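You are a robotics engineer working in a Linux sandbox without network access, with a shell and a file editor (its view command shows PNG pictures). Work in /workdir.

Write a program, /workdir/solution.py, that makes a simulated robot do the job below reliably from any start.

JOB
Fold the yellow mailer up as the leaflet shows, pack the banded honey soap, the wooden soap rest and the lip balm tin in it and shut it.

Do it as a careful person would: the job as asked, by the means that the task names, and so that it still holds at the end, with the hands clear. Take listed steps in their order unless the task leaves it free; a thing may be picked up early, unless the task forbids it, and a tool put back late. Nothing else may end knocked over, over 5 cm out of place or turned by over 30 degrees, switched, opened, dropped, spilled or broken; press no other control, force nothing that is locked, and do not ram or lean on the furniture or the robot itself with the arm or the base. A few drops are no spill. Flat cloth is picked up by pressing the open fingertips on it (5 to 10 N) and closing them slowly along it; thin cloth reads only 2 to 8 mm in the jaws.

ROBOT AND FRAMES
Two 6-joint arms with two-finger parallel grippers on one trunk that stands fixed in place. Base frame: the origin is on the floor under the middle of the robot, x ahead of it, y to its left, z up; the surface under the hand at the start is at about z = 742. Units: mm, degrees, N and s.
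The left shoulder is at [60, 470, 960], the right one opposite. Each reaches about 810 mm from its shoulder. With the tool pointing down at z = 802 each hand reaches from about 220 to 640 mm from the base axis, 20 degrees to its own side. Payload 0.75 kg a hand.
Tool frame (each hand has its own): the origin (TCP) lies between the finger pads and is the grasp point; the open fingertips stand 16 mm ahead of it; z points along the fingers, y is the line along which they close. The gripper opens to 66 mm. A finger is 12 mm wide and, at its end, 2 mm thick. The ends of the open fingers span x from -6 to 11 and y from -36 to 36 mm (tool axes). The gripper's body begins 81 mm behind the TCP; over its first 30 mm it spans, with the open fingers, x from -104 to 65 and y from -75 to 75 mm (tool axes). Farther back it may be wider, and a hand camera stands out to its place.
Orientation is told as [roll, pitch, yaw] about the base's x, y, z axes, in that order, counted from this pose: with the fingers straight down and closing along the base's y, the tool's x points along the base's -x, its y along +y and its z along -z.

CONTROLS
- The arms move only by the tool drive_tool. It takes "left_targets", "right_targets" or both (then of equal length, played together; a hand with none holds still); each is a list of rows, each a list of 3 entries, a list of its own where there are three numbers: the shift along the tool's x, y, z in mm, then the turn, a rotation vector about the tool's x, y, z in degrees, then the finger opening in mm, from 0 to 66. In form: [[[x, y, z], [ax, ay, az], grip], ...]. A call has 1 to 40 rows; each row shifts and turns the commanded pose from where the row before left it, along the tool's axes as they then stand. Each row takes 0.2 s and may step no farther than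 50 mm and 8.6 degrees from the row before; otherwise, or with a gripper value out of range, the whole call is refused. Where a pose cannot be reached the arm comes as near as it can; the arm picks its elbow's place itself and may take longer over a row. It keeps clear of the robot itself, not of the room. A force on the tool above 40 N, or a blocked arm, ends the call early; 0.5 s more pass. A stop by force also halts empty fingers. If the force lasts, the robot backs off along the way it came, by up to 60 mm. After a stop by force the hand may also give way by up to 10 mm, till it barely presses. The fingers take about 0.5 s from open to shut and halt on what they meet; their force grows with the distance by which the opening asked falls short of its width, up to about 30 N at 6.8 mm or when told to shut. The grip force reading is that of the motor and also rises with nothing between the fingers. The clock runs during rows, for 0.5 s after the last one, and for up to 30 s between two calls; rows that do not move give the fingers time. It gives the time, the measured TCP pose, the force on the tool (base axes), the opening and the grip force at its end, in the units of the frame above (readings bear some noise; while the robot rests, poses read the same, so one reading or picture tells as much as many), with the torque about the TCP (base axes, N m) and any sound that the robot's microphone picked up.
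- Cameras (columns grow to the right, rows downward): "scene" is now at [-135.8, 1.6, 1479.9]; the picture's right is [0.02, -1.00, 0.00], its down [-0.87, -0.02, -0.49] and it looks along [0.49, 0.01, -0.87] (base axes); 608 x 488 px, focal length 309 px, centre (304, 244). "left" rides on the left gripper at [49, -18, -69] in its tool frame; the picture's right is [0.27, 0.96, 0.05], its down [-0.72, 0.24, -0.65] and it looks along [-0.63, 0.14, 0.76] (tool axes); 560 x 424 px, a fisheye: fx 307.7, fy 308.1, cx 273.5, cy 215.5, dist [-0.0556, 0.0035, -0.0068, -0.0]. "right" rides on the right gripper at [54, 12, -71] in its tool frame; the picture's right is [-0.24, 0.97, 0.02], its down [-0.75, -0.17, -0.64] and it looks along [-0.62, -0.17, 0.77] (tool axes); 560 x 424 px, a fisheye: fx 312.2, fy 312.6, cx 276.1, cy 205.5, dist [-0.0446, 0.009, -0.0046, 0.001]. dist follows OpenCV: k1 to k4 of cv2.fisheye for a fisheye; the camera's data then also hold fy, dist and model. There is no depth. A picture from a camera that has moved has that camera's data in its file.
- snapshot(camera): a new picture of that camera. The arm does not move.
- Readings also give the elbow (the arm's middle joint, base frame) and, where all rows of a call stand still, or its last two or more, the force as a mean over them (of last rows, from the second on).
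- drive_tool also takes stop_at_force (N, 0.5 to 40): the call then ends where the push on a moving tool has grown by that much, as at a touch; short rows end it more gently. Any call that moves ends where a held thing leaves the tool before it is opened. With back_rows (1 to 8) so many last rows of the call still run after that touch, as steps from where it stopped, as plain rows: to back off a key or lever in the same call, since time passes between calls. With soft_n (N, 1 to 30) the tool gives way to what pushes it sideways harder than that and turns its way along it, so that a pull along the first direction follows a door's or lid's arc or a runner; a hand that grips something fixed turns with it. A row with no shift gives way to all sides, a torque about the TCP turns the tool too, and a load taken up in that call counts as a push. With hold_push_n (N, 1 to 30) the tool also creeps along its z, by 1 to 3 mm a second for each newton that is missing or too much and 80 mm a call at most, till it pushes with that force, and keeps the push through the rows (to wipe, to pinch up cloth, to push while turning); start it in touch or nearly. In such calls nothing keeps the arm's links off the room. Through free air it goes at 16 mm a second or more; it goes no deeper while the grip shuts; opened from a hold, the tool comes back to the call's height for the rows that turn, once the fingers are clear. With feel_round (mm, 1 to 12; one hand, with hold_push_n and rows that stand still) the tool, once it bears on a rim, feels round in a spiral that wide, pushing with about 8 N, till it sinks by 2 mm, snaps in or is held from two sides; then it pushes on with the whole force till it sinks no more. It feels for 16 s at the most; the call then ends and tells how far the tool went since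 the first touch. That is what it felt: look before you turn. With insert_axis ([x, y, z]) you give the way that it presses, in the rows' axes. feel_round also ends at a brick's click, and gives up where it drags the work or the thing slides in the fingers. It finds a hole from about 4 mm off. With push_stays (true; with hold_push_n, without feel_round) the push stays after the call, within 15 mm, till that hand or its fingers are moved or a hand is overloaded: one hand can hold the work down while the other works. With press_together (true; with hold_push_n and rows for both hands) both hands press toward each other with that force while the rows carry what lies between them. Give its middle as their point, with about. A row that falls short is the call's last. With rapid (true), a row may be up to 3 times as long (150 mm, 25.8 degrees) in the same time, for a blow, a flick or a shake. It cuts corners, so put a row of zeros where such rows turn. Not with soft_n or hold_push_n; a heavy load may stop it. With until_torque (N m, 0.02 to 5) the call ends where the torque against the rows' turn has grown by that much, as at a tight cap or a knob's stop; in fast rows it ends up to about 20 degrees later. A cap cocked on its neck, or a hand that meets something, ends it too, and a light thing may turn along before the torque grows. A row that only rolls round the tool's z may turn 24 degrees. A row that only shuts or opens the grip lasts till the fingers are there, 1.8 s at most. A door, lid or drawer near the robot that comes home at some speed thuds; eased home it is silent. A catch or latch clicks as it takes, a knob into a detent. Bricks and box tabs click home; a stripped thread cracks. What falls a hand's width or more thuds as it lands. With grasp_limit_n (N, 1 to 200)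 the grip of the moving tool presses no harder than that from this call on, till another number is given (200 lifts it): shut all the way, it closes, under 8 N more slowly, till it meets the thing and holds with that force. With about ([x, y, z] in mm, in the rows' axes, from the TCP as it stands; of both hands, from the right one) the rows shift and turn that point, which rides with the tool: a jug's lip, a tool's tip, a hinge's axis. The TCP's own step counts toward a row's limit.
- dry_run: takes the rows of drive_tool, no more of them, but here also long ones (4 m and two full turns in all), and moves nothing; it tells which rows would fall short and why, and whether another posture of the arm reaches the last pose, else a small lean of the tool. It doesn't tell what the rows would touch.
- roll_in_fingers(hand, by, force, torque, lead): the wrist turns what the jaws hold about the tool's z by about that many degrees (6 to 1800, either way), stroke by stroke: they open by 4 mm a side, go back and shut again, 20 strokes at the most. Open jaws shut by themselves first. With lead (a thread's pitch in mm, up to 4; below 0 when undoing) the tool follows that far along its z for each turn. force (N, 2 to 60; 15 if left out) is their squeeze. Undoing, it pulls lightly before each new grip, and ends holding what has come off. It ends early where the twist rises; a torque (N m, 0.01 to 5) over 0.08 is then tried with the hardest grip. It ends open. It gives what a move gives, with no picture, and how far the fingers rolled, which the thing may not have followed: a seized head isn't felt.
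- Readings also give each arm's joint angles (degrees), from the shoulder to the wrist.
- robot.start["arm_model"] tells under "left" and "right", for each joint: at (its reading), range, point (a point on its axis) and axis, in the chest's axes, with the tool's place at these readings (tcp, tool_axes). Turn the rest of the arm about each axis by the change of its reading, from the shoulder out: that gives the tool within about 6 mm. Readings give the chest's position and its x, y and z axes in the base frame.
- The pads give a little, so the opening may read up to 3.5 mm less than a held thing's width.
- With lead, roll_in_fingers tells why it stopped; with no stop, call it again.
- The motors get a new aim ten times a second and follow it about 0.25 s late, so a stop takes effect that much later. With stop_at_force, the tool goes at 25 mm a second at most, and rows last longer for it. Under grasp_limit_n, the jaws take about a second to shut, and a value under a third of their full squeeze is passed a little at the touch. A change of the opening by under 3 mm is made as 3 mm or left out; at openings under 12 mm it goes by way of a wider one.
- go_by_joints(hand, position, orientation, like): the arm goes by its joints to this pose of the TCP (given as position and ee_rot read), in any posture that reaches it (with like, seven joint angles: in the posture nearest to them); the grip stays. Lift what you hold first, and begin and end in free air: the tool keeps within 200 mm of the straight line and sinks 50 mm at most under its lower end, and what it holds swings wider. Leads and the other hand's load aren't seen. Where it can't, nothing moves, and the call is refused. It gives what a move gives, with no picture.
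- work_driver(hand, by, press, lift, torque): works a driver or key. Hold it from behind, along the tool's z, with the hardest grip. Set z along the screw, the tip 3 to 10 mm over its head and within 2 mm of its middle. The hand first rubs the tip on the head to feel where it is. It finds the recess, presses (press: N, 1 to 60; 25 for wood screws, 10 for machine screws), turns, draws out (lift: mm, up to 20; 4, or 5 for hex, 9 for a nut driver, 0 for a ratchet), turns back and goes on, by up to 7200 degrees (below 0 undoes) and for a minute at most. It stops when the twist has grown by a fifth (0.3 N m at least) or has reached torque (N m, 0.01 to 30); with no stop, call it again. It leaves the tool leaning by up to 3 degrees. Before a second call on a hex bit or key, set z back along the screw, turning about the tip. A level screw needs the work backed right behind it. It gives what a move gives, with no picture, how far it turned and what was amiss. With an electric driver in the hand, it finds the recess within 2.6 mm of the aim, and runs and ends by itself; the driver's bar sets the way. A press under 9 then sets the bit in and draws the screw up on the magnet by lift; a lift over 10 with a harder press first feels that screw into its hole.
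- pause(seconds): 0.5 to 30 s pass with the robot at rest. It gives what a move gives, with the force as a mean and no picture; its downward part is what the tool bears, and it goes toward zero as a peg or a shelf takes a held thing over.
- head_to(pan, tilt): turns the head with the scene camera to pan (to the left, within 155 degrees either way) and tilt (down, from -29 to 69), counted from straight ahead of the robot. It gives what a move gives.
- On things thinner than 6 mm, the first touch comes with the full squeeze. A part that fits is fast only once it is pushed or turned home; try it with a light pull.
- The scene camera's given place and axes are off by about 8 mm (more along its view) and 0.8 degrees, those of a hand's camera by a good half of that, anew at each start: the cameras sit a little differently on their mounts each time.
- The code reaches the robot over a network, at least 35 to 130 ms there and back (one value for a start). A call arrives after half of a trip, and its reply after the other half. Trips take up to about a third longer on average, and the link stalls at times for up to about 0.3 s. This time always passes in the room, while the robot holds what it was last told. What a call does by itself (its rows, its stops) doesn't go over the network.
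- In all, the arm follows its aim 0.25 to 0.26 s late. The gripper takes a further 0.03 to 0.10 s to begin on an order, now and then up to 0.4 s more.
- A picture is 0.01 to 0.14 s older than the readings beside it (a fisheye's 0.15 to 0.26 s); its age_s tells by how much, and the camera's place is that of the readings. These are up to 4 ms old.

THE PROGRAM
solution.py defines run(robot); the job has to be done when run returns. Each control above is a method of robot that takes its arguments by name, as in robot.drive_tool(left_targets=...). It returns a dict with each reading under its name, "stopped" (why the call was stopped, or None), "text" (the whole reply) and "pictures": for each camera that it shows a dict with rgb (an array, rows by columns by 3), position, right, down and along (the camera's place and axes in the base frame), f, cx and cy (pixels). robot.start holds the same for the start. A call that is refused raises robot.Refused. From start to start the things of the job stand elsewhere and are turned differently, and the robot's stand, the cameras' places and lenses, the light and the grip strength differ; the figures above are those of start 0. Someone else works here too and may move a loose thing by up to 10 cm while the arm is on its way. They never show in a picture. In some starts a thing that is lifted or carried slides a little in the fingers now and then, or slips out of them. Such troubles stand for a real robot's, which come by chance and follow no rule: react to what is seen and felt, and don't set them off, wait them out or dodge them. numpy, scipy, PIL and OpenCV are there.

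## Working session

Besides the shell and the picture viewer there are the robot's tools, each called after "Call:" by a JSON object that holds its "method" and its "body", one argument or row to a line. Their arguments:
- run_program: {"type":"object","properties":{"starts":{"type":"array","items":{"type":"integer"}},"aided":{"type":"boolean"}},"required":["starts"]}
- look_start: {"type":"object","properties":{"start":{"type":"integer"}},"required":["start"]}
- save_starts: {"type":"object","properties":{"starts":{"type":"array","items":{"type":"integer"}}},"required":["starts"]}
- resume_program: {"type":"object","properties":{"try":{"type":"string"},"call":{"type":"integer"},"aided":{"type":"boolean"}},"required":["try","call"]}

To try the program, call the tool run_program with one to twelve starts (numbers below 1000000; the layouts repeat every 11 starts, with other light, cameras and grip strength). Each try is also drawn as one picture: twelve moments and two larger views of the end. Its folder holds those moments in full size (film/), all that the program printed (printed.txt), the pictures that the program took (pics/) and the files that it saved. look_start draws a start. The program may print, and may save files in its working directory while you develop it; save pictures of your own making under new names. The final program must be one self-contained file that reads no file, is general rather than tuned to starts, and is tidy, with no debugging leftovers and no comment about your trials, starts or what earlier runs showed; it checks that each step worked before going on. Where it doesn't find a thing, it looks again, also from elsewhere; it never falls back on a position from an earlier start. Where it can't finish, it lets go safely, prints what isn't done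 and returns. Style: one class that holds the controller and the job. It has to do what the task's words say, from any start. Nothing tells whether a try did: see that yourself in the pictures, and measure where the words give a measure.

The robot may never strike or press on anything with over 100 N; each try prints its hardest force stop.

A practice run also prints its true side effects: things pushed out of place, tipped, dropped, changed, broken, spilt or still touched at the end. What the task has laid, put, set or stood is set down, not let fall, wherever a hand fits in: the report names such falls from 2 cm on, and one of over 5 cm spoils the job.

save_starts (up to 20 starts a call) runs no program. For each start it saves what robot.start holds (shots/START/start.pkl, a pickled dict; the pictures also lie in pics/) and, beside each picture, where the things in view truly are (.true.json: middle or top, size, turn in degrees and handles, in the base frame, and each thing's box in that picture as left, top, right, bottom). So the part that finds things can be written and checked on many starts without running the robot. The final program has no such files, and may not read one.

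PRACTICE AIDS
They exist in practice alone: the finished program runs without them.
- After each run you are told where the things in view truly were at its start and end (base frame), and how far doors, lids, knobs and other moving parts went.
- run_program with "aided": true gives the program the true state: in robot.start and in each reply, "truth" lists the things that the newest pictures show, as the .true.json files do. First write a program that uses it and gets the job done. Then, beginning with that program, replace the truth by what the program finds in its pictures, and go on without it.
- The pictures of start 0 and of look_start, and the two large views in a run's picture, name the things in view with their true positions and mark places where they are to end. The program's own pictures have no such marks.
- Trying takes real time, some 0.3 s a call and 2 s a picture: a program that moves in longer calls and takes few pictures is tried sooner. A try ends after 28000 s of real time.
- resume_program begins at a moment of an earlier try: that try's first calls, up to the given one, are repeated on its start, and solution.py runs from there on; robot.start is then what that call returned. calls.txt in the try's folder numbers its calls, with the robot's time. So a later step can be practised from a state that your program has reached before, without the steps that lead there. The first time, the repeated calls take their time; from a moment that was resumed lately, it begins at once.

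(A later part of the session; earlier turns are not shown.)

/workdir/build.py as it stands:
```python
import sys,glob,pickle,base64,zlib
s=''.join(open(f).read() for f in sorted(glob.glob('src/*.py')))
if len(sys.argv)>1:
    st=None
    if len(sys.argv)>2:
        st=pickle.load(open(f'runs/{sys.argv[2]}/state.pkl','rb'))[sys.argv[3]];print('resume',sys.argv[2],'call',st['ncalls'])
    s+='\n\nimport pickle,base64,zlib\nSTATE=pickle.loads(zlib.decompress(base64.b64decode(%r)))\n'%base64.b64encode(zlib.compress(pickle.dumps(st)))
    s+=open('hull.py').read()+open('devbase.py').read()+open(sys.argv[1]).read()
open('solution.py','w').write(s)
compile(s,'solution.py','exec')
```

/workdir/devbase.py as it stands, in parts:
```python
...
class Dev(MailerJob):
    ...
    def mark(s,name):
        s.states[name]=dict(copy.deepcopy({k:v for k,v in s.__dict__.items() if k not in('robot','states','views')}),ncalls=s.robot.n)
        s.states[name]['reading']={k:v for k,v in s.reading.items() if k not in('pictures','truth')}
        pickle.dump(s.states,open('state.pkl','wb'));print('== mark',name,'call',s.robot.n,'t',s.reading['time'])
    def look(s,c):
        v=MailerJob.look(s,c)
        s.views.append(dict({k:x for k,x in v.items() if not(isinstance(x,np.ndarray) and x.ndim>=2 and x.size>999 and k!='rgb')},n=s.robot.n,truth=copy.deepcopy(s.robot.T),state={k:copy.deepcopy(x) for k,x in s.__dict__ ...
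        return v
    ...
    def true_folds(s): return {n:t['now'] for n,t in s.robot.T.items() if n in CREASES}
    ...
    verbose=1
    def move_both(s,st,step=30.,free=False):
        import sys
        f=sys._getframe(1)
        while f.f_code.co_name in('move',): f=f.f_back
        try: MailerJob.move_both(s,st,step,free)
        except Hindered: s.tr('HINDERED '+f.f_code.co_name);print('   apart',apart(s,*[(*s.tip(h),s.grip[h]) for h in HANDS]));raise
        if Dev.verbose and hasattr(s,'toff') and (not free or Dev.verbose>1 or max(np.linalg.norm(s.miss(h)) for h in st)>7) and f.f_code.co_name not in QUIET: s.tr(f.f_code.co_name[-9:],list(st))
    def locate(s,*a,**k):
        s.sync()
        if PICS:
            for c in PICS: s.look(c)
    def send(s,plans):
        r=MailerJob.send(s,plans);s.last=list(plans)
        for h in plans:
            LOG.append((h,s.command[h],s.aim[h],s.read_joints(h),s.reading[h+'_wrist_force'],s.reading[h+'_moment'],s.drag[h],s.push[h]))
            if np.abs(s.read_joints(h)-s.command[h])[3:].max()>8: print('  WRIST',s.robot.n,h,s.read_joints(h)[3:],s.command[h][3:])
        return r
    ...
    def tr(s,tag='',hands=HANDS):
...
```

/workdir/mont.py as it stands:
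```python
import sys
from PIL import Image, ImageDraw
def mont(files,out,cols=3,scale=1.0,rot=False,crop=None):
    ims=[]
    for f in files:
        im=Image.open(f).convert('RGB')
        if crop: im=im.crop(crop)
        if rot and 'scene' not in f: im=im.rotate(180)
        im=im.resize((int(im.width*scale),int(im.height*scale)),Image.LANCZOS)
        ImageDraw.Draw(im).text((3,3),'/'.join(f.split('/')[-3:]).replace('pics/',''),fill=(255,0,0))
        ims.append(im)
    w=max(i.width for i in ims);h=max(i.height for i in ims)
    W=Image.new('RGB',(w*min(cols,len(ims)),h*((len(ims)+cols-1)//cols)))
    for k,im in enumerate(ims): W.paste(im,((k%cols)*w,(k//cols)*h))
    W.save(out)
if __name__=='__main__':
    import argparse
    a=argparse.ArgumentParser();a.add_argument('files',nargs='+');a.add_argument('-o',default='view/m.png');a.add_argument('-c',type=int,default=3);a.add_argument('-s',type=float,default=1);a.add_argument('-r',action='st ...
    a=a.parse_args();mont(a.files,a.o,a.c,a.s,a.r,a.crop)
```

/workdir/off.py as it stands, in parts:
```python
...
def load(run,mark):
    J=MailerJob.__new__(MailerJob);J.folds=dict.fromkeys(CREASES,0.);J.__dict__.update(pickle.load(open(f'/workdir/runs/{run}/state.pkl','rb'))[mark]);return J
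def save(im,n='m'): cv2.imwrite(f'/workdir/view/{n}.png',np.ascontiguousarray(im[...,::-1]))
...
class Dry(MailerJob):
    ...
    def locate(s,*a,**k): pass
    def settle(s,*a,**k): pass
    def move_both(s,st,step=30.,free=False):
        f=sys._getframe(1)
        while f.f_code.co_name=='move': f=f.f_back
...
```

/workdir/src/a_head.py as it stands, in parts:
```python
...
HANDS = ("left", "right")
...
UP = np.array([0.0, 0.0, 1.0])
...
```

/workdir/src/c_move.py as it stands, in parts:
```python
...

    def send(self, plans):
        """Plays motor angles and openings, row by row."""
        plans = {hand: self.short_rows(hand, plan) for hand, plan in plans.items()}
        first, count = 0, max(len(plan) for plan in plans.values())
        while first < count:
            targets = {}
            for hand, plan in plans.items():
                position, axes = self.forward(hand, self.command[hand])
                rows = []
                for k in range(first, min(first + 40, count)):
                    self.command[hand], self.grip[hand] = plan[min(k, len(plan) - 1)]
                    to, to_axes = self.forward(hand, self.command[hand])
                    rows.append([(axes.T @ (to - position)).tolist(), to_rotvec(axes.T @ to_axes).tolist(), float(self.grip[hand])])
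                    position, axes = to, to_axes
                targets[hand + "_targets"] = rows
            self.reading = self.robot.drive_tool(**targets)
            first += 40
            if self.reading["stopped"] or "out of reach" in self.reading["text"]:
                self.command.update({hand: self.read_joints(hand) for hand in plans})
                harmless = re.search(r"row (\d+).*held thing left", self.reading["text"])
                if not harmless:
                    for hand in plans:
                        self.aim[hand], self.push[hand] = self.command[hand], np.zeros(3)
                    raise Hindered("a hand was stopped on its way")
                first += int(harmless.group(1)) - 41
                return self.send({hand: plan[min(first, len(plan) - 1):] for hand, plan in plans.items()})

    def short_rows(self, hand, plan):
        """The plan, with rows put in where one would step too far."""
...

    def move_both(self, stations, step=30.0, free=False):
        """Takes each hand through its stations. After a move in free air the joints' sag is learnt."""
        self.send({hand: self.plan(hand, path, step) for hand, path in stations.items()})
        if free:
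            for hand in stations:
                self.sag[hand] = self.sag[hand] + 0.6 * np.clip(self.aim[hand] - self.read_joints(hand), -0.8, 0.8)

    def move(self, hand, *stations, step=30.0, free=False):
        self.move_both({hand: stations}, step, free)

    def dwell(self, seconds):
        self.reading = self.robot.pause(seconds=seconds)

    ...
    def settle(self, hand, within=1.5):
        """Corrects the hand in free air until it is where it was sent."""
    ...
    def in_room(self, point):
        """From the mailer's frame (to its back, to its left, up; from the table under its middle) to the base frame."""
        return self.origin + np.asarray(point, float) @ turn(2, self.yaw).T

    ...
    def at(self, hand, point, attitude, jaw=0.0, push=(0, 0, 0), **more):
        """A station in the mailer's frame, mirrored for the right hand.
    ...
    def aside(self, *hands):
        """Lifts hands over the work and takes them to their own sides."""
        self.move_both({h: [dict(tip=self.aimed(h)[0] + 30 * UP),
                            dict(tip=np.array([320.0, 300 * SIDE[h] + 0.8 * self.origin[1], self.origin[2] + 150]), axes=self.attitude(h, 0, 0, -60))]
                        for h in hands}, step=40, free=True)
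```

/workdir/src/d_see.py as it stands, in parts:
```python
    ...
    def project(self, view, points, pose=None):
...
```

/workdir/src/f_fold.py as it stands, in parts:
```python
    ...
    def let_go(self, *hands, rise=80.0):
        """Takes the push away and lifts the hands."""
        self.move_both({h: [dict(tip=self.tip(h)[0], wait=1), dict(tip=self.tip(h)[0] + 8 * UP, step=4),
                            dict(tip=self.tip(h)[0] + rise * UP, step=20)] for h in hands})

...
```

Call:
{"method": "resume_program", "body": {
  "try": "043_start0",
  "call": 132,
  "aided": true
}}

```text
start 0: the program ran to its end; ended at 429 s after 10 calls; force stops 0; side effects: gift right back ear is still touched; picture: runs/044_start0/film.png
truly, at the start (base frame, mm): yellow mailer middle [333.0, -40.0, 744.0], turned -99.0 degrees; banded honey soap middle [450.0, 317.0, 753.0], turned 56.0 degrees; yellow mailer inside top [337.0, -41.0, 745.0], turned -99.0 degrees; wooden soap rest middle [491.0, -316.0, 751.0], turned 89.0 degrees; lip balm tin middle [370.0, -297.0, 752.0], turned -73.0 degrees; yellow mailer left outer wall middle [355.0, 95.0, 744.0], turned to -0.0 degrees (shut 90.0, open 0.0); yellow mailer left wall top middle [360.0, 128.0, 744.0], turned to 0.0 degrees (shut 90.0, open 0.0); yellow mailer left front ear middle [268.0, 99.0, 744.0], turned to -0.0 degrees (shut 90.0, open 0.0); yellow mailer left inner wall middle [365.0, 161.0, 744.0], turned to 0.0 degrees (shut 90.0, open 0.0); yellow mailer left back ear middle [438.0, 72.0, 744.0], turned to 0.0 degrees (shut 90.0, open 0.0); yellow mailer front wall middle [246.0, -26.0, 744.0], turned to 0.0 degrees (shut 90.0, open 0.0); yellow mailer back wall middle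 [419.0, -55.0, 744.0], turned to -0.0 degrees (shut 90.0, open 0.0); yellow mailer right inner wall middle [300.0, -242.0, 744.0], turned to 0.0 degrees (shut 90.0, open 0.0); yellow mailer right wall top middle [305.0, -209.0, 744.0], turned to 0.0 degrees (shut 90.0, open 0.0); yellow mailer right outer wall middle [311.0, -175.0, 744.0], turned to 0.0 degrees (shut 90.0, open 0.0); yellow mailer left lid wing middle [523.0, 47.0, 744.0], turned to 0.0 degrees (shut 90.0, open 0.0)
truly, at the end (base frame, mm): yellow mailer middle [397.0, 8.0, 744.0], turned -98.0 degrees; banded honey soap middle [450.0, 317.0, 753.0], turned 56.0 degrees; yellow mailer inside top [401.0, 7.0, 745.0], turned -98.0 degrees; wooden soap rest middle [491.0, -316.0, 751.0], turned 89.0 degrees; lip balm tin middle [370.0, -297.0, 752.0], turned -73.0 degrees; yellow mailer right back ear middle [413.0, -99.0, 772.0], turned to 89.2 degrees (shut 90.0, open 0.0); yellow mailer right front ear middle [351.0, -88.0, 773.0], turned to 93.2 degrees (shut 90.0, open 0.0); yellow mailer right outer wall middle [377.0, -128.0, 744.0], turned to 0.1 degrees (shut 90.0, open 0.0); yellow mailer left wall top middle [411.0, 109.0, 806.0], turned to 69.5 degrees (shut 90.0, open 0.0); yellow mailer left lid wing middle [468.0, 116.0, 861.0], turned to -0.9 degrees (shut 90.0, open 0.0); yellow mailer right wall top middle [373.0, -161.0, 744.0], turned to 0.0 degrees (shut 90.0, open 0.0); yellow mailer left inner wall middle [410.0, 105.0, 777.0], turned to 108.9 degrees (shut 90.0, open 0.0); yellow mailer left outer wall middle [411.0, 113.0, 775.0], turned to 89.9 degrees (shut 90.0, open 0.0); yellow mailer right lid wing middle [434.0, -116.0, 861.0], turned to 0.1 degrees (shut 90.0, open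 0.0); yellow mailer left front ear middle [380.0, 114.0, 772.0], turned to 89.5 degrees (shut 90.0, open 0.0); yellow mailer left back ear middle [442.0, 105.0, 772.0], turned to 89.6 degrees (shut 90.0, open 0.0)
truly, parts that move: yellow mailer left outer wall turns from 90 (shut) to 0 (open) degrees: -0 at the start, -0 to 90.4 on the way, 89.9 at the end; yellow mailer left wall top turns from 90 (shut) to 0 (open) degrees: 0 at the start, 0 to 98.3 on the way, 69.5 at the end; yellow mailer left front ear turns from 90 (shut) to 0 (open) degrees: -0 at the start, -0 to 91.5 on the way, 89.5 at the end; yellow mailer left inner wall turns from 90 (shut) to 0 (open) degrees: 0 at the start, 0 to 109.1 on the way, 108.9 at the end; yellow mailer left back ear turns from 90 (shut) to 0 (open) degrees: 0 at the start, 0 to 90.7 on the way, 89.6 at the end; yellow mailer front wall turns from 90 (shut) to 0 (open) degrees: 0 at the start, 0 to 92.4 on the way, 91.2 at the end; yellow mailer back wall turns from 90 (shut) to 0 (open) degrees: -0 at the start, -0 to 90.9 on the way, 90.9 at the end; yellow mailer right inner wall turns from 90 (shut) to 0 (open) degrees: 0 at the start, -0.1 to 0 on the way, -0.1 at the end
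```

```bash
cd /workdir && ./p
```

```text
## /workdir/runs/044_start0
133 xperiment: L[-5 91 14] m[1 2 1] F[-1 3 2] g36:2 <fp-0/liw 0,fm0/lfe 2,fm0/low -1,fm45/lwt 3> box[0 3 0] y0 t0 fw=91 lbe=90 lfe=90 liw=54 low=90 lwt=97 rbe=89 rfe=93
134 xperiment: L[-5 94 14] m[1 -1 1] F[4 -2 -1] g26:8 <fp-0/liw -1,fm0/lfe 3,fm0/low -0> liw=67 lwt=95
135 xperiment: L[-5 98 15] m[1 -2 2] F[2 -1 -1] g19:11 <fp0/liw 0,fm0/lfe 2,fm0/low -1,fm45/lwt 2> liw=90 lwt=79
136 xperiment: L[-5 102 15] m[1 0 2] F[3 -1 0] g8:31 <fp-0/liw -1,fm0/lfe 2,fm0/low -1> liw=109 lwt=71
137 dwell: L[-5 102 15] m[1 0 2] F[3 -1 0] g8:30 <fp-0/liw -1,fm0/lfe 2,fm0/low -1> 
139 xperiment: L[-7 100 15] m[-1 -2 2] F[1 -2 -2] g60:0 <> 
140 xperiment: L[-7 76 98] m[-1 -1 -2] F[2 -1 -2] g60:0 <> box[0 2 0] y0 t0 
. 
```

```bash
cd /workdir && ls runs/044_start0/pics; python3 mont.py $(ls runs/044_start0/pics/*.png | tail -2) -c 2 -s 1.5
```

```text
173_left.json
173_left.png
180_right.json
180_right.png
183_right.json
183_right.png
184_scene.json
184_scene.png
```

View /workdir/view/m.png

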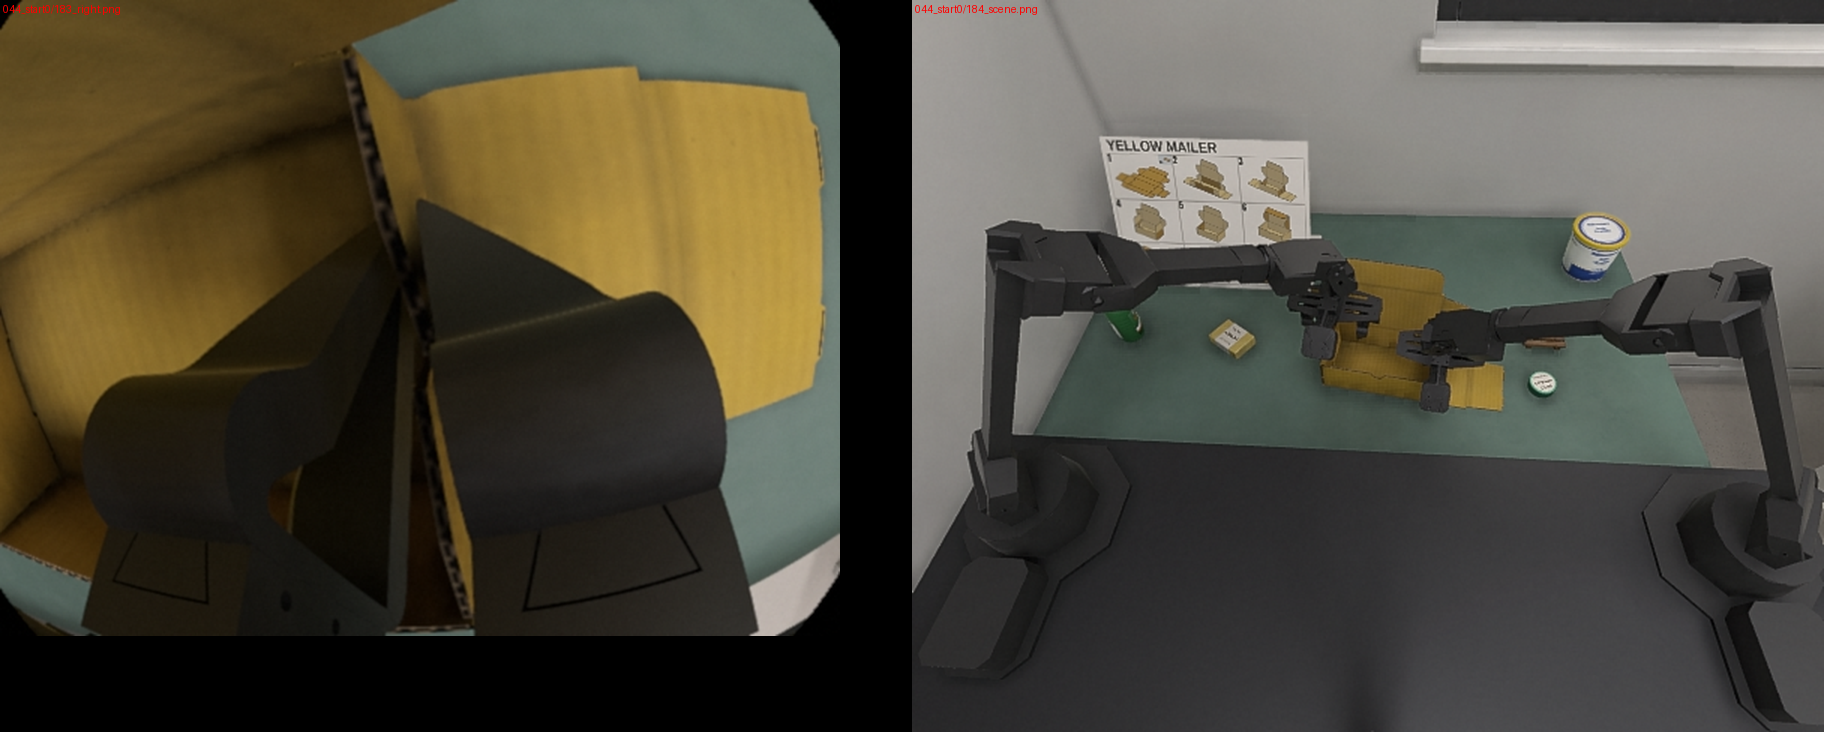

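```bash
cd /workdir
cat > e5.py <<'E'

def experiment(J):
    h,o='left','right'
    b=J.size[0]/2;H=J.size[2]
    J.locate()
    def st(g,z,**k): return J.at(h,(-6,b+2-g/2,z),(10,0,-180),grip=g,**k)
    J.move(h,dict(grip=36,wait=2),st(36,13),st(24,13,wait=2),st(16,13,wait=2),st(10,13),dict(grip=0,wait=5),step=4)
    J.mark('shut')
    J.move(h,dict(push=-12*UP,wait=4))
    J.move(h,dict(push=0*UP,wait=1),dict(grip=30,wait=3),st(10,H+20),step=10)
    J.locate()
    att=(10,0,-180)
    J.move(h,J.at(h,(-6,b-4,H+15),att,grip=0),free=True);J.settle(h)
    J.move(h,J.at(h,(-6,b-4,H+4),att,push=(0,0,-5),wait=3),step=3)
    J.move(h,dict(push=-10*UP,wait=3))
    J.move(h,dict(push=-16*UP,wait=3))
    J.let_go(h,rise=40);J.tr('free',[h])
    J.move(o,dict(push=0*UP),dict(grip=40,wait=3));J.let_go(o,rise=90);J.aside(*HANDS);J.look('scene');J.tr('end');J.mark('end')
E
python3 build.py e5.py 043_start0 pinched
```

```text
resume 043_start0 call 132
```

Call:
{"method": "resume_program", "body": {
  "try": "043_start0",
  "call": 132,
  "aided": true
}}

```text
start 0: the program ran to its end; ended at 444 s after 15 calls; force stops 0; side effects: gift left side is still touched; gift left inner is still touched; picture: runs/045_start0/film.png
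truly, at the start (base frame, mm): yellow mailer middle [333.0, -40.0, 744.0], turned -99.0 degrees; banded honey soap middle [450.0, 317.0, 753.0], turned 56.0 degrees; yellow mailer inside top [337.0, -41.0, 745.0], turned -99.0 degrees; wooden soap rest middle [491.0, -316.0, 751.0], turned 89.0 degrees; lip balm tin middle [370.0, -297.0, 752.0], turned -73.0 degrees; yellow mailer left outer wall middle [355.0, 95.0, 744.0], turned to -0.0 degrees (shut 90.0, open 0.0); yellow mailer left wall top middle [360.0, 128.0, 744.0], turned to 0.0 degrees (shut 90.0, open 0.0); yellow mailer left front ear middle [268.0, 99.0, 744.0], turned to -0.0 degrees (shut 90.0, open 0.0); yellow mailer left inner wall middle [365.0, 161.0, 744.0], turned to 0.0 degrees (shut 90.0, open 0.0); yellow mailer left back ear middle [438.0, 72.0, 744.0], turned to 0.0 degrees (shut 90.0, open 0.0); yellow mailer front wall middle [246.0, -26.0, 744.0], turned to 0.0 degrees (shut 90.0, open 0.0); yellow mailer back wall middle [419.0, -55.0, 744.0], turned to -0.0 degrees (shut 90.0, open 0.0); yellow mailer right inner wall middle [300.0, -242.0, 744.0], turned to 0.0 degrees (shut 90.0, open 0.0); yellow mailer right wall top middle [305.0, -209.0, 744.0], turned to 0.0 degrees (shut 90.0, open 0.0); yellow mailer right outer wall middle [311.0, -175.0, 744.0], turned to 0.0 degrees (shut 90.0, open 0.0); yellow mailer left lid wing middle [523.0, 47.0, 744.0], turned to 0.0 degrees (shut 90.0, open 0.0)
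truly, at the end (base frame, mm): yellow mailer middle [409.0, 367.0, 856.0], turned 30.0 degrees; banded honey soap middle [450.0, 317.0, 753.0], turned 56.0 degrees; wooden soap rest middle [491.0, -316.0, 751.0], turned 89.0 degrees; lip balm tin middle [370.0, -297.0, 752.0], turned -73.0 degrees; yellow mailer left wall top middle [313.0, 328.0, 918.0], turned to 66.0 degrees (shut 90.0, open 0.0); yellow mailer left inner wall middle [319.0, 324.0, 890.0], turned to 113.9 degrees (shut 90.0, open 0.0); yellow mailer left outer wall middle [314.0, 320.0, 887.0], turned to 90.1 degrees (shut 90.0, open 0.0); yellow mailer left back ear middle [301.0, 349.0, 878.0], turned to 89.7 degrees (shut 90.0, open 0.0); yellow mailer left lid wing middle [264.0, 384.0, 957.0], turned to -0.9 degrees (shut 90.0, open 0.0); yellow mailer front wall middle [433.0, 326.0, 899.0], turned to 91.1 degrees (shut 90.0, open 0.0); yellow mailer back wall middle [377.0, 422.0, 873.0], turned to 87.9 degrees (shut 90.0, open 0.0); yellow mailer lid middle [366.0, 443.0, 955.0], turned to -0.3 degrees (shut 90.0, open 0.0); yellow mailer tuck flap middle [355.0, 462.0, 1035.0], turned to -0.0 degrees (shut 90.0, open 0.0); yellow mailer right front ear middle [509.0, 398.0, 891.0], turned to 93.0 degrees (shut 90.0, open 0.0); yellow mailer right back ear middle [480.0, 454.0, 877.0], turned to 83.7 degrees (shut 90.0, open 0.0); yellow mailer right outer wall middle [527.0, 436.0, 856.0], turned to 0.8 degrees (shut 90.0, open 0.0)
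truly, parts that move: yellow mailer left outer wall turns from 90 (shut) to 0 (open) degrees: -0 at the start, -0 to 90.4 on the way, 90.1 at the end; yellow mailer left wall top turns from 90 (shut) to 0 (open) degrees: 0 at the start, 0 to 98.3 on the way, 66 at the end; yellow mailer left front ear turns from 90 (shut) to 0 (open) degrees: -0 at the start, -0 to -0 on the way, -0 at the end; yellow mailer left inner wall turns from 90 (shut) to 0 (open) degrees: 0 at the start, 0 to 121.2 on the way, 113.9 at the end; yellow mailer left back ear turns from 90 (shut) to 0 (open) degrees: 0 at the start, 0 to 90 on the way, 89.7 at the end; yellow mailer front wall turns from 90 (shut) to 0 (open) degrees: 0 at the start, 0 to 91.2 on the way, 91.1 at the end; yellow mailer back wall turns from 90 (shut) to 0 (open) degrees: -0 at the start, -0 to 91.2 on the way, 87.9 at the end; yellow mailer right inner wall turns from 90 (shut) to 0 (open) degrees: 0 at the start, -0.1 to 1.4 on the way, 1 at the end
```

```bash
cd /workdir && ./p
```

```text
## /workdir/runs/045_start0
133 xperiment: L[-4 102 16] m[2 0 3] F[3 -2 1] g8:30 <fp-0/lfe 2,fp-0/liw -1,fm-0/low -1> bw=91 fw=91 lbe=90 liw=110 low=90 lwt=70 rbe=90 rfe=93
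== mark shut call 133 t 418.5
134 xperiment: L[-4 102 16] m[2 0 3] F[4 -2 11] g8:30 <fp-0/lfe 1,fp0/liw -1,fm-0/low -1> 
135 xperiment: L[-10 103 75] m[-4 1 -7] F[0 0 -7] g11:4 <fm9/low 1,fm6/lwt -1,fm6/liw -1> box[-2 10 18] y0 t8 liw=106 rbe=87 row=6
136 xperiment: L[-12 97 71] m[-6 -4 -6] F[4 -3 -4] g10:30 <fm9/low -1,fm9/lwt -1,fm-0/liw -0> box[-4 2 16] y0 t7 
140 xperiment: L[-7 103 63] m[-1 2 -3] F[-1 -1 -3] g9:30 <fm-0/lfe 1,fm9/low -1,fm15/lwt -1,fm-0/liw 2> box[-2 5 13] y-1 t4 liw=111 rbe=85 row=1
141 xperiment: L[-9 104 58] m[-3 3 -7] F[2 -4 -1] g8:30 <fp0/liw 2,fm-0/lfe 1,fm0/low -1,fm15/lwt -1> box[-3 5 11] y-1 t3 
142 xperiment: L[-12 106 52] m[-6 4 -13] F[1 -3 0] g8:30 <fp-0/liw 1,fm-0/lfe 2,fm15/low -1,fm21/lwt -1> box[-6 5 8] y-1 t1 
143 free: L[-14 106 89] m[-2 0 -3] F[1 -4 -11] g10:30 <fm6/lwt -1,fm3/liw -1> box[-6 14 29] y-1 t10 liw=121 lwt=57 row=4
144 xperiment: R[29 -103 36] m[0 2 7] F[0 0 1] g41:0 <rail90/rfe 2,fp12/row -1,fm12/base -1> box[1 14 42] y0 t7 liw=119 lwt=61 rbe=84 row=0
146 aside: L[-118 284 157] m[3 3 7] F[3 -1 -2] g8:30 <cam110/lid -0,cam90/llw -1,fp0/lfe 2,fp-0/lbe 3,fp21/lwt 0,fp-0/liw -1,fm0/low -0,fm18/lwt 1> R[-35 -309 153] m[-1 3 3] F[2 3 0] g41:0 <> box[-39 349 112] y128 t14 bw=88 liw=114 lwt=66
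147 end: L[-118 284 157] m[3 3 7] F[3 -1 -2] g8:30 <cam110/lid -0,cam105/llw -1,fp0/lfe 2,fp21/lwt 0,fp-0/liw -1,fm0/low -0,fm18/lwt 1> R[-35 -309 153] m[-1 3 3] F[2 3 0] g41:0 <> box[-39 349 112] y128 t14 
== mark end call 147 t 443.9
. 
```

```bash
cd /workdir && cat > t.py <<'E'
from off import *
J=load('022_start0','survey');V=pickle.load(open('runs/022_start0/views.pkl','rb'))
print(J.size)
b=J.size[0]/2
u,v=np.meshgrid(np.arange(70,-70,-.2),np.arange(b+140,b-40,-.2),indexing='ij')
ims=[]
for w in V[2:]:
    P=J.in_room(np.stack([u,v,np.full_like(u,3)],-1));px=J.project(w,P).astype(np.float32)
    c=px[350,700];sc=np.linalg.norm(px[350,705]-px[350,700])*np.linalg.norm(px[355,700]-px[350,700])
    im=cv2.remap(w['rgb'],px[...,0],px[...,1],cv2.INTER_CUBIC)
    if im[300:400,650:750,0].mean()>90: ims.append((sc,im))
ims.sort(key=lambda x:-x[0]);print([round(i[0],1) for i in ims])
out=[]
for _,im in ims[:2]:
    for k in range(-40,141,10): x=int((140-k)*5);cv2.line(im,(x,0),(x,15),(255,0,0));cv2.putText(im,str(k),(x-8,28),0,.35,(255,0,0))
    out.append(im)
save(np.hstack(out))
E
python3 t.py
```

```text
[211.  114.   61.3]
[np.float32(1.7), np.float32(1.4), np.float32(1.3), np.float32(1.1), np.float32(0.7), np.float32(0.7), np.float32(0.6)]
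```

View /workdir/view/m.png

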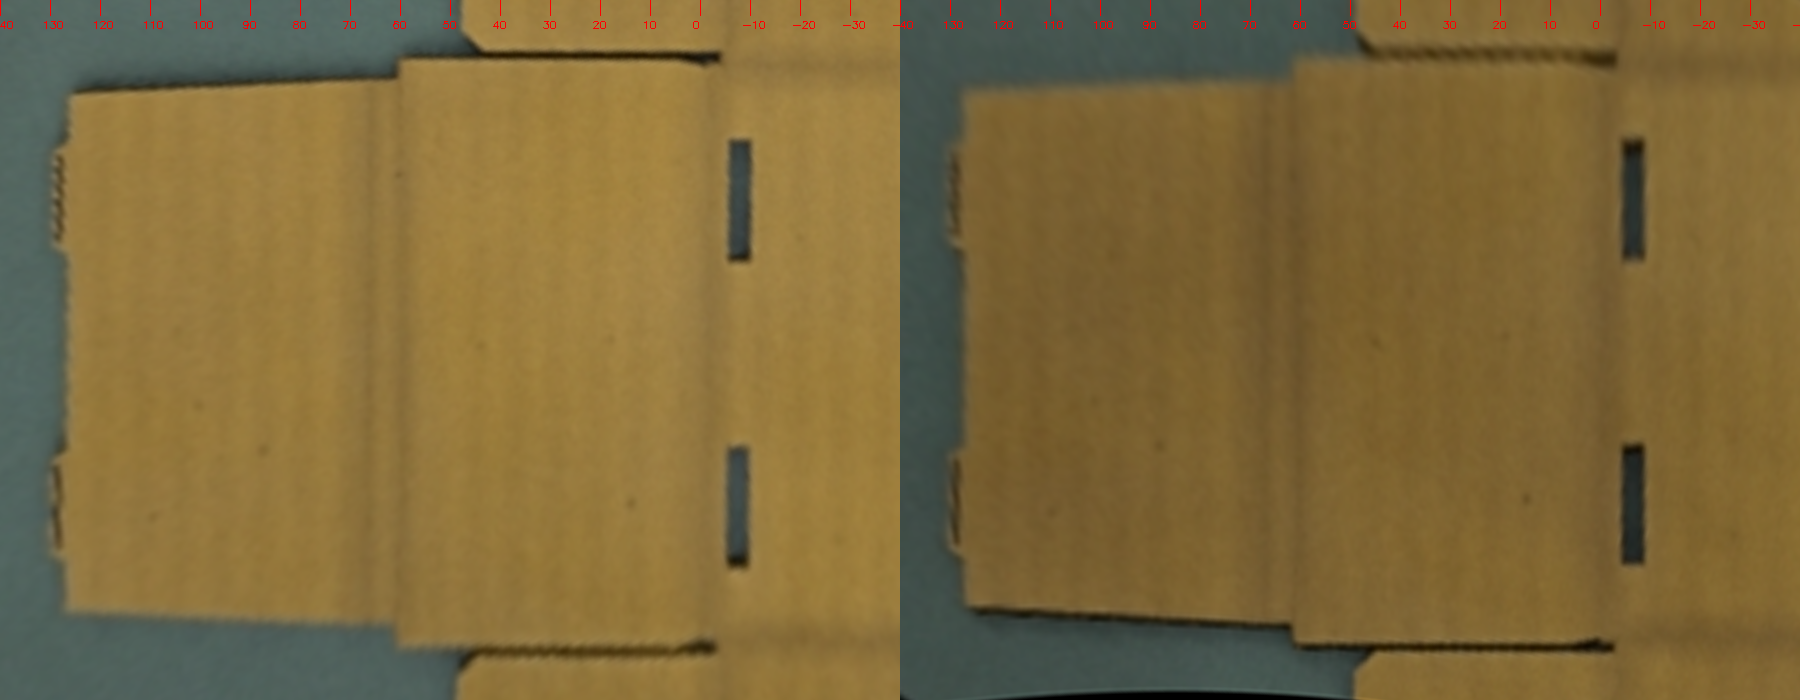

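```bash
cd /workdir && cat > e5.py <<'E'

def experiment(J):
    h,o='left','right'
    b=J.size[0]/2;H=J.size[2]
    J.locate()
    def st(g,z,**k): return J.at(h,(-6,b-3,z),(10,0,-180),grip=g,**k)
    J.move(h,dict(grip=30,wait=3),st(30,H+20),step=10)
    J.locate()
    att=(10,0,-180)
    J.move(h,J.at(h,(-6,b-4,H+15),att,grip=0,wait=2),free=True);J.settle(h)
    J.move(h,J.at(h,(-6,b-4,H+4),att,push=(0,0,-5),wait=3),step=3)
    J.move(h,dict(push=-10*UP,wait=3))
    J.move(h,dict(push=-16*UP,wait=3))
    J.let_go(h,rise=40);J.tr('free',[h])
    J.move(o,dict(push=0*UP),dict(grip=40,wait=3));J.let_go(o,rise=90);J.aside(*HANDS);J.look('scene');J.tr('end');J.mark('end')
E
python3 build.py e5.py 045_start0 shut
```

```text
resume 045_start0 call 133
```

Call:
{"method": "resume_program", "body": {
  "try": "045_start0",
  "call": 133,
  "aided": true
}}

```text
start 0: the program ran to its end; ended at 441 s after 13 calls; force stops 0; side effects: none; picture: runs/046_start0/film.png
truly, at the start (base frame, mm): yellow mailer middle [333.0, -40.0, 744.0], turned -99.0 degrees; banded honey soap middle [450.0, 317.0, 753.0], turned 56.0 degrees; yellow mailer inside top [337.0, -41.0, 745.0], turned -99.0 degrees; wooden soap rest middle [491.0, -316.0, 751.0], turned 89.0 degrees; lip balm tin middle [370.0, -297.0, 752.0], turned -73.0 degrees; yellow mailer left outer wall middle [355.0, 95.0, 744.0], turned to -0.0 degrees (shut 90.0, open 0.0); yellow mailer left wall top middle [360.0, 128.0, 744.0], turned to 0.0 degrees (shut 90.0, open 0.0); yellow mailer left front ear middle [268.0, 99.0, 744.0], turned to -0.0 degrees (shut 90.0, open 0.0); yellow mailer left inner wall middle [365.0, 161.0, 744.0], turned to 0.0 degrees (shut 90.0, open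 0.0); yellow mailer left back ear middle [438.0, 72.0, 744.0], turned to 0.0 degrees (shut 90.0, open 0.0); yellow mailer front wall middle [246.0, -26.0, 744.0], turned to 0.0 degrees (shut 90.0, open 0.0); yellow mailer back wall middle [419.0, -55.0, 744.0], turned to -0.0 degrees (shut 90.0, open 0.0); yellow mailer right inner wall middle [300.0, -242.0, 744.0], turned to 0.0 degrees (shut 90.0, open 0.0); yellow mailer right wall top middle [305.0, -209.0, 744.0], turned to 0.0 degrees (shut 90.0, open 0.0); yellow mailer right outer wall middle [311.0, -175.0, 744.0], turned to 0.0 degrees (shut 90.0, open 0.0); yellow mailer left lid wing middle [523.0, 47.0, 744.0], turned to 0.0 degrees (shut 90.0, open 0.0)
truly, at the end (base frame, mm): yellow mailer middle [397.0, 8.0, 744.0], turned -98.0 degrees; banded honey soap middle [450.0, 317.0, 753.0], turned 56.0 degrees; yellow mailer inside top [401.0, 7.0, 745.0], turned -98.0 degrees; wooden soap rest middle [491.0, -316.0, 751.0], turned 89.0 degrees; lip balm tin middle [370.0, -297.0, 752.0], turned -73.0 degrees; yellow mailer right inner wall middle [367.0, -194.0, 744.0], turned to -0.1 degrees (shut 90.0, open 0.0); yellow mailer right lid wing middle [434.0, -116.0, 861.0], turned to 0.1 degrees (shut 90.0, open 0.0); yellow mailer right wall top middle [372.0, -161.0, 744.0], turned to 0.0 degrees (shut 90.0, open 0.0); yellow mailer left wall top middle [412.0, 110.0, 806.0], turned to 69.6 degrees (shut 90.0, open 0.0); yellow mailer right outer wall middle [377.0, -127.0, 744.0], turned to 0.1 degrees (shut 90.0, open 0.0); yellow mailer left lid wing middle [469.0, 116.0, 861.0], turned to -0.9 degrees (shut 90.0, open 0.0); yellow mailer right front ear middle [351.0, -88.0, 773.0], turned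 to 93.2 degrees (shut 90.0, open 0.0); yellow mailer left outer wall middle [413.0, 113.0, 775.0], turned to 89.8 degrees (shut 90.0, open 0.0); yellow mailer right back ear middle [413.0, -99.0, 773.0], turned to 89.0 degrees (shut 90.0, open 0.0); yellow mailer left inner wall middle [411.0, 105.0, 777.0], turned to 108.5 degrees (shut 90.0, open 0.0); yellow mailer left back ear middle [443.0, 105.0, 773.0], turned to 89.5 degrees (shut 90.0, open 0.0)
truly, parts that move: yellow mailer left outer wall turns from 90 (shut) to 0 (open) degrees: -0 at the start, -0 to 90.4 on the way, 89.8 at the end; yellow mailer left wall top turns from 90 (shut) to 0 (open) degrees: 0 at the start, 0 to 98.3 on the way, 69.6 at the end; yellow mailer left front ear turns from 90 (shut) to 0 (open) degrees: -0 at the start, -0 to -0 on the way, -0 at the end; yellow mailer left inner wall turns from 90 (shut) to 0 (open) degrees: 0 at the start, 0 to 109.6 on the way, 108.5 at the end; yellow mailer left back ear turns from 90 (shut) to 0 (open) degrees: 0 at the start, 0 to 90 on the way, 89.5 at the end; yellow mailer front wall turns from 90 (shut) to 0 (open) degrees: 0 at the start, 0 to 91.2 on the way, 91.2 at the end; yellow mailer back wall turns from 90 (shut) to 0 (open) degrees: -0 at the start, -0 to 91.2 on the way, 91.2 at the end; yellow mailer right inner wall turns from 90 (shut) to 0 (open) degrees: 0 at the start, -0.1 to 0 on the way, -0.1 at the end
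```

```bash
cd /workdir && ./p
```

```text
## /workdir/runs/046_start0
134 xperiment: L[-9 100 81] m[-3 -3 0] F[1 -1 -2] g30:0 <> box[-2 2 0] y0 t0 bw=91 lbe=90 liw=109 low=90 lwt=70 rbe=89 rfe=93
139 xperiment: L[-7 102 66] m[-1 1 1] F[-4 3 15] g0:22 <fp0/low 3,fp-0/lwt -1,fp-0/liw 0,fm-0/low 2,fm0/lwt -0,fm0/liw 2> 
140 xperiment: L[-6 102 66] m[0 1 1] F[-4 2 25] g0:23 <fp-0/low 3,fp0/lwt -1,fp0/liw 0,fm0/low 2,fm-0/lwt -0,fm-0/liw 2> 
141 xperiment: L[-6 102 66] m[0 1 1] F[-3 1 26] g0:22 <fp0/low 3,fp0/lwt -1,fp0/liw 1,fm0/low 2,fm0/lwt 0,fm0/liw 2> 
142 free: L[-6 101 105] m[0 -1 -1] F[0 0 -1] g0:22 <> 
143 xperiment: R[27 -102 25] m[0 -5 -4] F[0 1 -2] g40:0 <> 
146 end: L[-122 283 152] m[0 0 2] F[1 -1 -1] g0:23 <> R[-35 -308 154] m[-2 2 4] F[1 2 -1] g40:0 <> 
== mark end call 146 t 441.1
. 
```

```bash
cd /workdir && cat > t.py <<'E'
from off import *
for r in ('043','044','046'):
  V=pickle.load(open(f'runs/{r}_start0/views.pkl','rb'))
  for w in V:
    T=w['truth'];print(r,w['n'],w['camera'],[T[k]['now'] for k in ('left outer wall','left wall top','left inner wall','left front ear','left back ear','front wall','back wall')])
for k in ('yellow mailer','left outer wall','left wall top','left inner wall','left back ear','front wall','lid','tuck flap','left lid wing','inside'): print(T.get(k))
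E
python3 t.py; python3 - <<'E'
from PIL import Image
a=Image.open('/workdir/runs/044_start0/pics/180_right.png').crop((0,150,200,400)).resize((800,1000),Image.BICUBIC);b=Image.open('/workdir/runs/044_start0/pics/183_right.png').crop((0,150,200,400)).resize((800,1000),Image.BICUBIC)
W=Image.new('RGB',(1600,1000));W.paste(a,(0,0));W.paste(b,(800,0));W.resize((1000,625)).save('/workdir/view/m.png')
E
```

```text
043 122 scene [44.7, 1.2, 1.3, 91.4, 90.5, 92.4, 90.8]
043 131 scene [89.1, 98.3, 62.4, 89.5, 89.5, 91.2, 90.9]
043 132 left [89.1, 98.3, 62.4, 89.5, 89.5, 91.2, 90.9]Traceback (most recent call last):
  File "/workdir/t.py", line 5, in <module>
    T=w['truth'];print(r,w['n'],w['camera'],[T[k]['now'] for k in ('left outer wall','left wall top','left inner wall','left front ear','left back ear','front wall','back wall')])
                                             ~^^^
KeyError: 'back wall'
```

View /workdir/view/m.png

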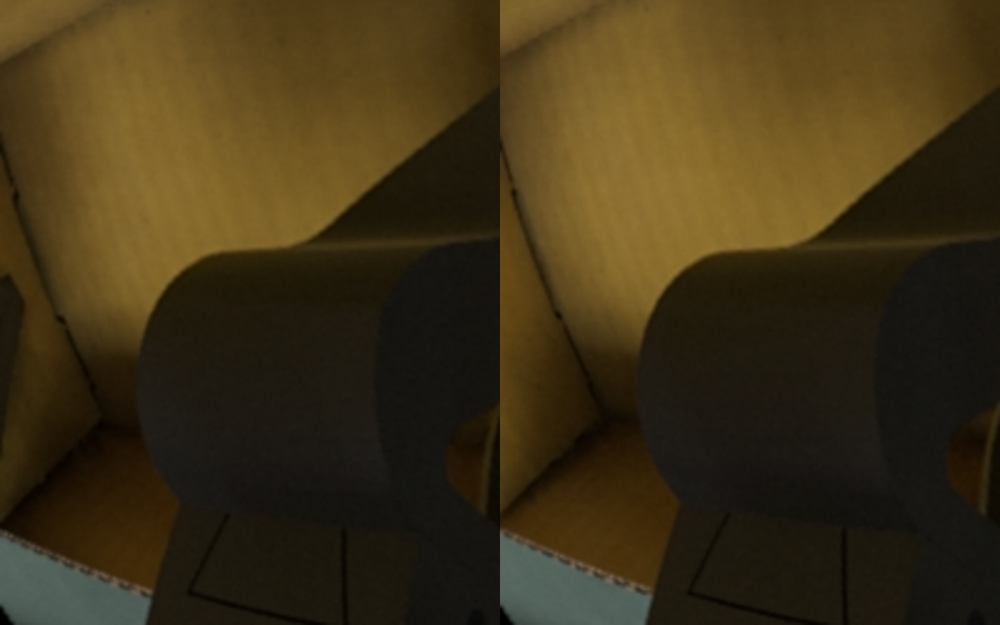

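```bash
cd /workdir && cat > t.py <<'E'
from off import *
for r in ('044','046'):
  V=pickle.load(open(f'runs/{r}_start0/views.pkl','rb'))
  for w in V:
    T=w['truth'];print(r,w['n'],w['camera'],[T.get(k,{}).get('now') for k in ('left outer wall','left wall top','left inner wall','left front ear','left back ear','front wall','back wall')])
for k in ('yellow mailer','left outer wall','left wall top','left inner wall','left back ear','front wall','lid','tuck flap','left lid wing','inside'): print(T.get(k))
E
python3 t.py
```

```text
044 138 right [90.0, 71.0, 109.1, 89.6, 89.6, 91.2, None]
044 141 right [89.9, 69.5, 108.9, 89.5, 89.6, 91.2, None]
044 142 scene [89.9, 69.5, 108.9, 89.5, 89.6, 91.2, None]
046 146 scene [89.8, 69.6, 108.5, None, 89.5, None, 91.2]
{'name': 'yellow mailer', 'centre': [397.0, 8.0, 744.0], 'size': [212.0, 114.0, 3.0], 'yaw': -98.0, 'tilt': 0, 'foot_top_z': [742.0, 745.0]}
{'name': 'yellow mailer left outer wall', 'centre': [413.0, 113.0, 775.0], 'moves': 'turns', 'axis': [0.99, -0.15, 0.0], 'pivot': [412.0, 113.0, 744.0], 'now': 89.8, 'shut_open': [90.0, 0.0]}
{'name': 'yellow mailer left wall top', 'centre': [412.0, 110.0, 806.0], 'moves': 'turns', 'axis': [0.99, -0.15, 0.0], 'pivot': [413.0, 113.0, 805.0], 'now': 69.6, 'shut_open': [90.0, 0.0]}
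{'name': 'yellow mailer left inner wall', 'centre': [411.0, 105.0, 777.0], 'handles': [[411.0, 105.0, 755.0]], 'moves': 'turns', 'axis': [0.99, -0.15, 0.0], 'pivot': [412.0, 107.0, 807.0], 'now': 108.5, 'shut_open': [90.0, 0.0]}
{'name': 'yellow mailer left back ear', 'centre': [443.0, 105.0, 773.0], 'handles': [[424.0, 108.0, 768.0]], 'moves': 'turns', 'axis': [-0.02, 0.0, 1.0], 'pivot': [468.0, 101.0, 775.0], 'now': 89.5, 'shut_open': [90.0, 0.0]}
None
{'name': 'yellow mailer lid', 'centre': [451.0, 0.0, 861.0], 'moves': 'turns', 'axis': [-0.15, -0.99, 0.0], 'pivot': [452.0, 0.0, 805.0], 'now': -0.3, 'shut_open': [90.0, 0.0]}
{'name': 'yellow mailer tuck flap', 'centre': [450.0, 0.0, 943.0], 'handles': [[450.0, 0.0, 962.0]], 'moves': 'turns', 'axis': [-0.15, -0.99, 0.0], 'pivot': [451.0, 0.0, 916.0], 'now': -0.0, 'shut_open': [90.0, 0.0]}
{'name': 'yellow mailer left lid wing', 'centre': [469.0, 116.0, 861.0], 'handles': [[472.0, 137.0, 873.0]], 'moves': 'turns', 'axis': [-0.01, 0.0, 1.0], 'pivot': [465.0, 93.0, 859.0], 'now': -0.9, 'shut_open': [90.0, 0.0]}
{'name': 'yellow mailer inside', 'top': [401.0, 7.0, 745.0], 'size': [167.0, 87.0], 'yaw': -98.0}
```

```bash
cd /workdir && python3 - <<'E'
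import re
s=open('src/c_move.py').read()
s=s.replace('''    def send(self, plans):
        """Plays motor angles and openings, row by row."""''','''    def send(self, plans, **options):
        """Plays motor angles and openings, row by row."""''')
s=s.replace("self.robot.drive_tool(**targets)","self.robot.drive_tool(**targets, **options)")
s=s.replace("for hand, plan in plans.items()})\n\n    def short_rows","for hand, plan in plans.items()}, **options)\n\n    def short_rows")
s=s.replace("def move_both(self, stations, step=30.0, free=False):","def move_both(self, stations, step=30.0, free=False, **options):")
s=s.replace("for hand, path in stations.items()})\n","for hand, path in stations.items()}, **options)\n")
s=s.replace('''step=30.0, free=False):
        self.move_both({hand: stations}, step, free)''','''step=30.0, free=False, **options):
        self.move_both({hand: stations}, step, free, **options)''')
open('src/c_move.py','w').write(s)
s=open('devbase.py').read()
s=s.replace("def move_both(s,st,step=30.,free=False):","def move_both(s,st,step=30.,free=False,**o):").replace("MailerJob.move_both(s,st,step,free)","MailerJob.move_both(s,st,step,free,**o)")
s=s.replace("def send(s,plans):","def send(s,plans,**o):").replace("MailerJob.send(s,plans)","MailerJob.send(s,plans,**o)")
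open('devbase.py','w').write(s)
s=open('off.py').read()
s=s.replace("def move_both(s,st,step=30.,free=False):","def move_both(s,st,step=30.,free=False,**o):").replace("    def settle(s,*a,**k): pass\n","    def settle(s,*a,**k): pass\n    def dwell(s,*a,**k): pass\n")
open('off.py','w').write(s)
E
cat > e5.py <<'E'

def experiment(J):
    h,o='left','right'
    b=J.size[0]/2;H=J.size[2]
    J.locate()
    def st(g,z,**k): return J.at(h,(-6,b-3,z),(10,0,-180),grip=g,**k)
    for f in (14,10,7,5,3):
        J.move(h,dict(push=-15*UP,wait=5),grasp_limit_n=f);print(J.true_folds()['left wall top'])
    J.move(h,dict(push=0*UP),dict(grip=30,wait=3),st(30,H+20),step=10,grasp_limit_n=200)
    J.move(o,dict(push=0*UP),dict(grip=40,wait=3));J.let_go(o,rise=90);J.aside(*HANDS);J.look('scene');J.tr('end');J.mark('end')
E
python3 build.py e5.py 045_start0 shut
```

```text
resume 045_start0 call 133
```

Call:
{"method": "resume_program", "body": {
  "try": "045_start0",
  "call": 133,
  "aided": true
}}

```text
start 0: the program ran to its end; ended at 440 s after 10 calls; force stops 0; side effects: none; picture: runs/047_start0/film.png
truly, at the start (base frame, mm): yellow mailer middle [333.0, -40.0, 744.0], turned -99.0 degrees; banded honey soap middle [450.0, 317.0, 753.0], turned 56.0 degrees; yellow mailer inside top [337.0, -41.0, 745.0], turned -99.0 degrees; wooden soap rest middle [491.0, -316.0, 751.0], turned 89.0 degrees; lip balm tin middle [370.0, -297.0, 752.0], turned -73.0 degrees; yellow mailer left outer wall middle [355.0, 95.0, 744.0], turned to -0.0 degrees (shut 90.0, open 0.0); yellow mailer left wall top middle [360.0, 128.0, 744.0], turned to 0.0 degrees (shut 90.0, open 0.0); yellow mailer left front ear middle [268.0, 99.0, 744.0], turned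 to -0.0 degrees (shut 90.0, open 0.0); yellow mailer left inner wall middle [365.0, 161.0, 744.0], turned to 0.0 degrees (shut 90.0, open 0.0); yellow mailer left back ear middle [438.0, 72.0, 744.0], turned to 0.0 degrees (shut 90.0, open 0.0); yellow mailer front wall middle [246.0, -26.0, 744.0], turned to 0.0 degrees (shut 90.0, open 0.0); yellow mailer back wall middle [419.0, -55.0, 744.0], turned to -0.0 degrees (shut 90.0, open 0.0); yellow mailer right inner wall middle [300.0, -242.0, 744.0], turned to 0.0 degrees (shut 90.0, open 0.0); yellow mailer right wall top middle [305.0, -209.0, 744.0], turned to 0.0 degrees (shut 90.0, open 0.0); yellow mailer right outer wall middle [311.0, -175.0, 744.0], turned to 0.0 degrees (shut 90.0, open 0.0); yellow mailer left lid wing middle [523.0, 47.0, 744.0], turned to 0.0 degrees (shut 90.0, open 0.0)
truly, at the end (base frame, mm): yellow mailer middle [396.0, 8.0, 744.0], turned -98.0 degrees; banded honey soap middle [450.0, 317.0, 753.0], turned 56.0 degrees; yellow mailer inside top [400.0, 7.0, 745.0], turned -98.0 degrees; wooden soap rest middle [491.0, -316.0, 751.0], turned 89.0 degrees; lip balm tin middle [370.0, -297.0, 752.0], turned -73.0 degrees; yellow mailer right inner wall middle [368.0, -194.0, 744.0], turned to -0.1 degrees (shut 90.0, open 0.0); yellow mailer right lid wing middle [434.0, -116.0, 861.0], turned to 0.1 degrees (shut 90.0, open 0.0); yellow mailer right wall top middle [373.0, -161.0, 744.0], turned to 0.0 degrees (shut 90.0, open 0.0); yellow mailer left wall top middle [410.0, 110.0, 806.0], turned to 80.3 degrees (shut 90.0, open 0.0); yellow mailer right outer wall middle [377.0, -128.0, 744.0], turned to 0.1 degrees (shut 90.0, open 0.0); yellow mailer left lid wing middle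 [467.0, 116.0, 861.0], turned to -0.9 degrees (shut 90.0, open 0.0); yellow mailer right front ear middle [351.0, -88.0, 773.0], turned to 93.2 degrees (shut 90.0, open 0.0); yellow mailer left outer wall middle [411.0, 113.0, 775.0], turned to 89.6 degrees (shut 90.0, open 0.0); yellow mailer right back ear middle [413.0, -98.0, 772.0], turned to 89.3 degrees (shut 90.0, open 0.0); yellow mailer left inner wall middle [410.0, 106.0, 776.0], turned to 99.0 degrees (shut 90.0, open 0.0); yellow mailer left back ear middle [441.0, 105.0, 772.0], turned to 89.5 degrees (shut 90.0, open 0.0)
truly, parts that move: yellow mailer left outer wall turns from 90 (shut) to 0 (open) degrees: -0 at the start, -0 to 90 on the way, 89.6 at the end; yellow mailer left wall top turns from 90 (shut) to 0 (open) degrees: 0 at the start, 0 to 98.3 on the way, 80.3 at the end; yellow mailer left front ear turns from 90 (shut) to 0 (open) degrees: -0 at the start, -0 to -0 on the way, -0 at the end; yellow mailer left inner wall turns from 90 (shut) to 0 (open) degrees: 0 at the start, 0 to 109.6 on the way, 99 at the end; yellow mailer left back ear turns from 90 (shut) to 0 (open) degrees: 0 at the start, 0 to 89.6 on the way, 89.5 at the end; yellow mailer front wall turns from 90 (shut) to 0 (open) degrees: 0 at the start, 0 to 91.2 on the way, 91.2 at the end; yellow mailer back wall turns from 90 (shut) to 0 (open) degrees: -0 at the start, -0 to 91.2 on the way, 91.2 at the end; yellow mailer right inner wall turns from 90 (shut) to 0 (open) degrees: 0 at the start, -0.1 to 0 on the way, -0.1 at the end
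```

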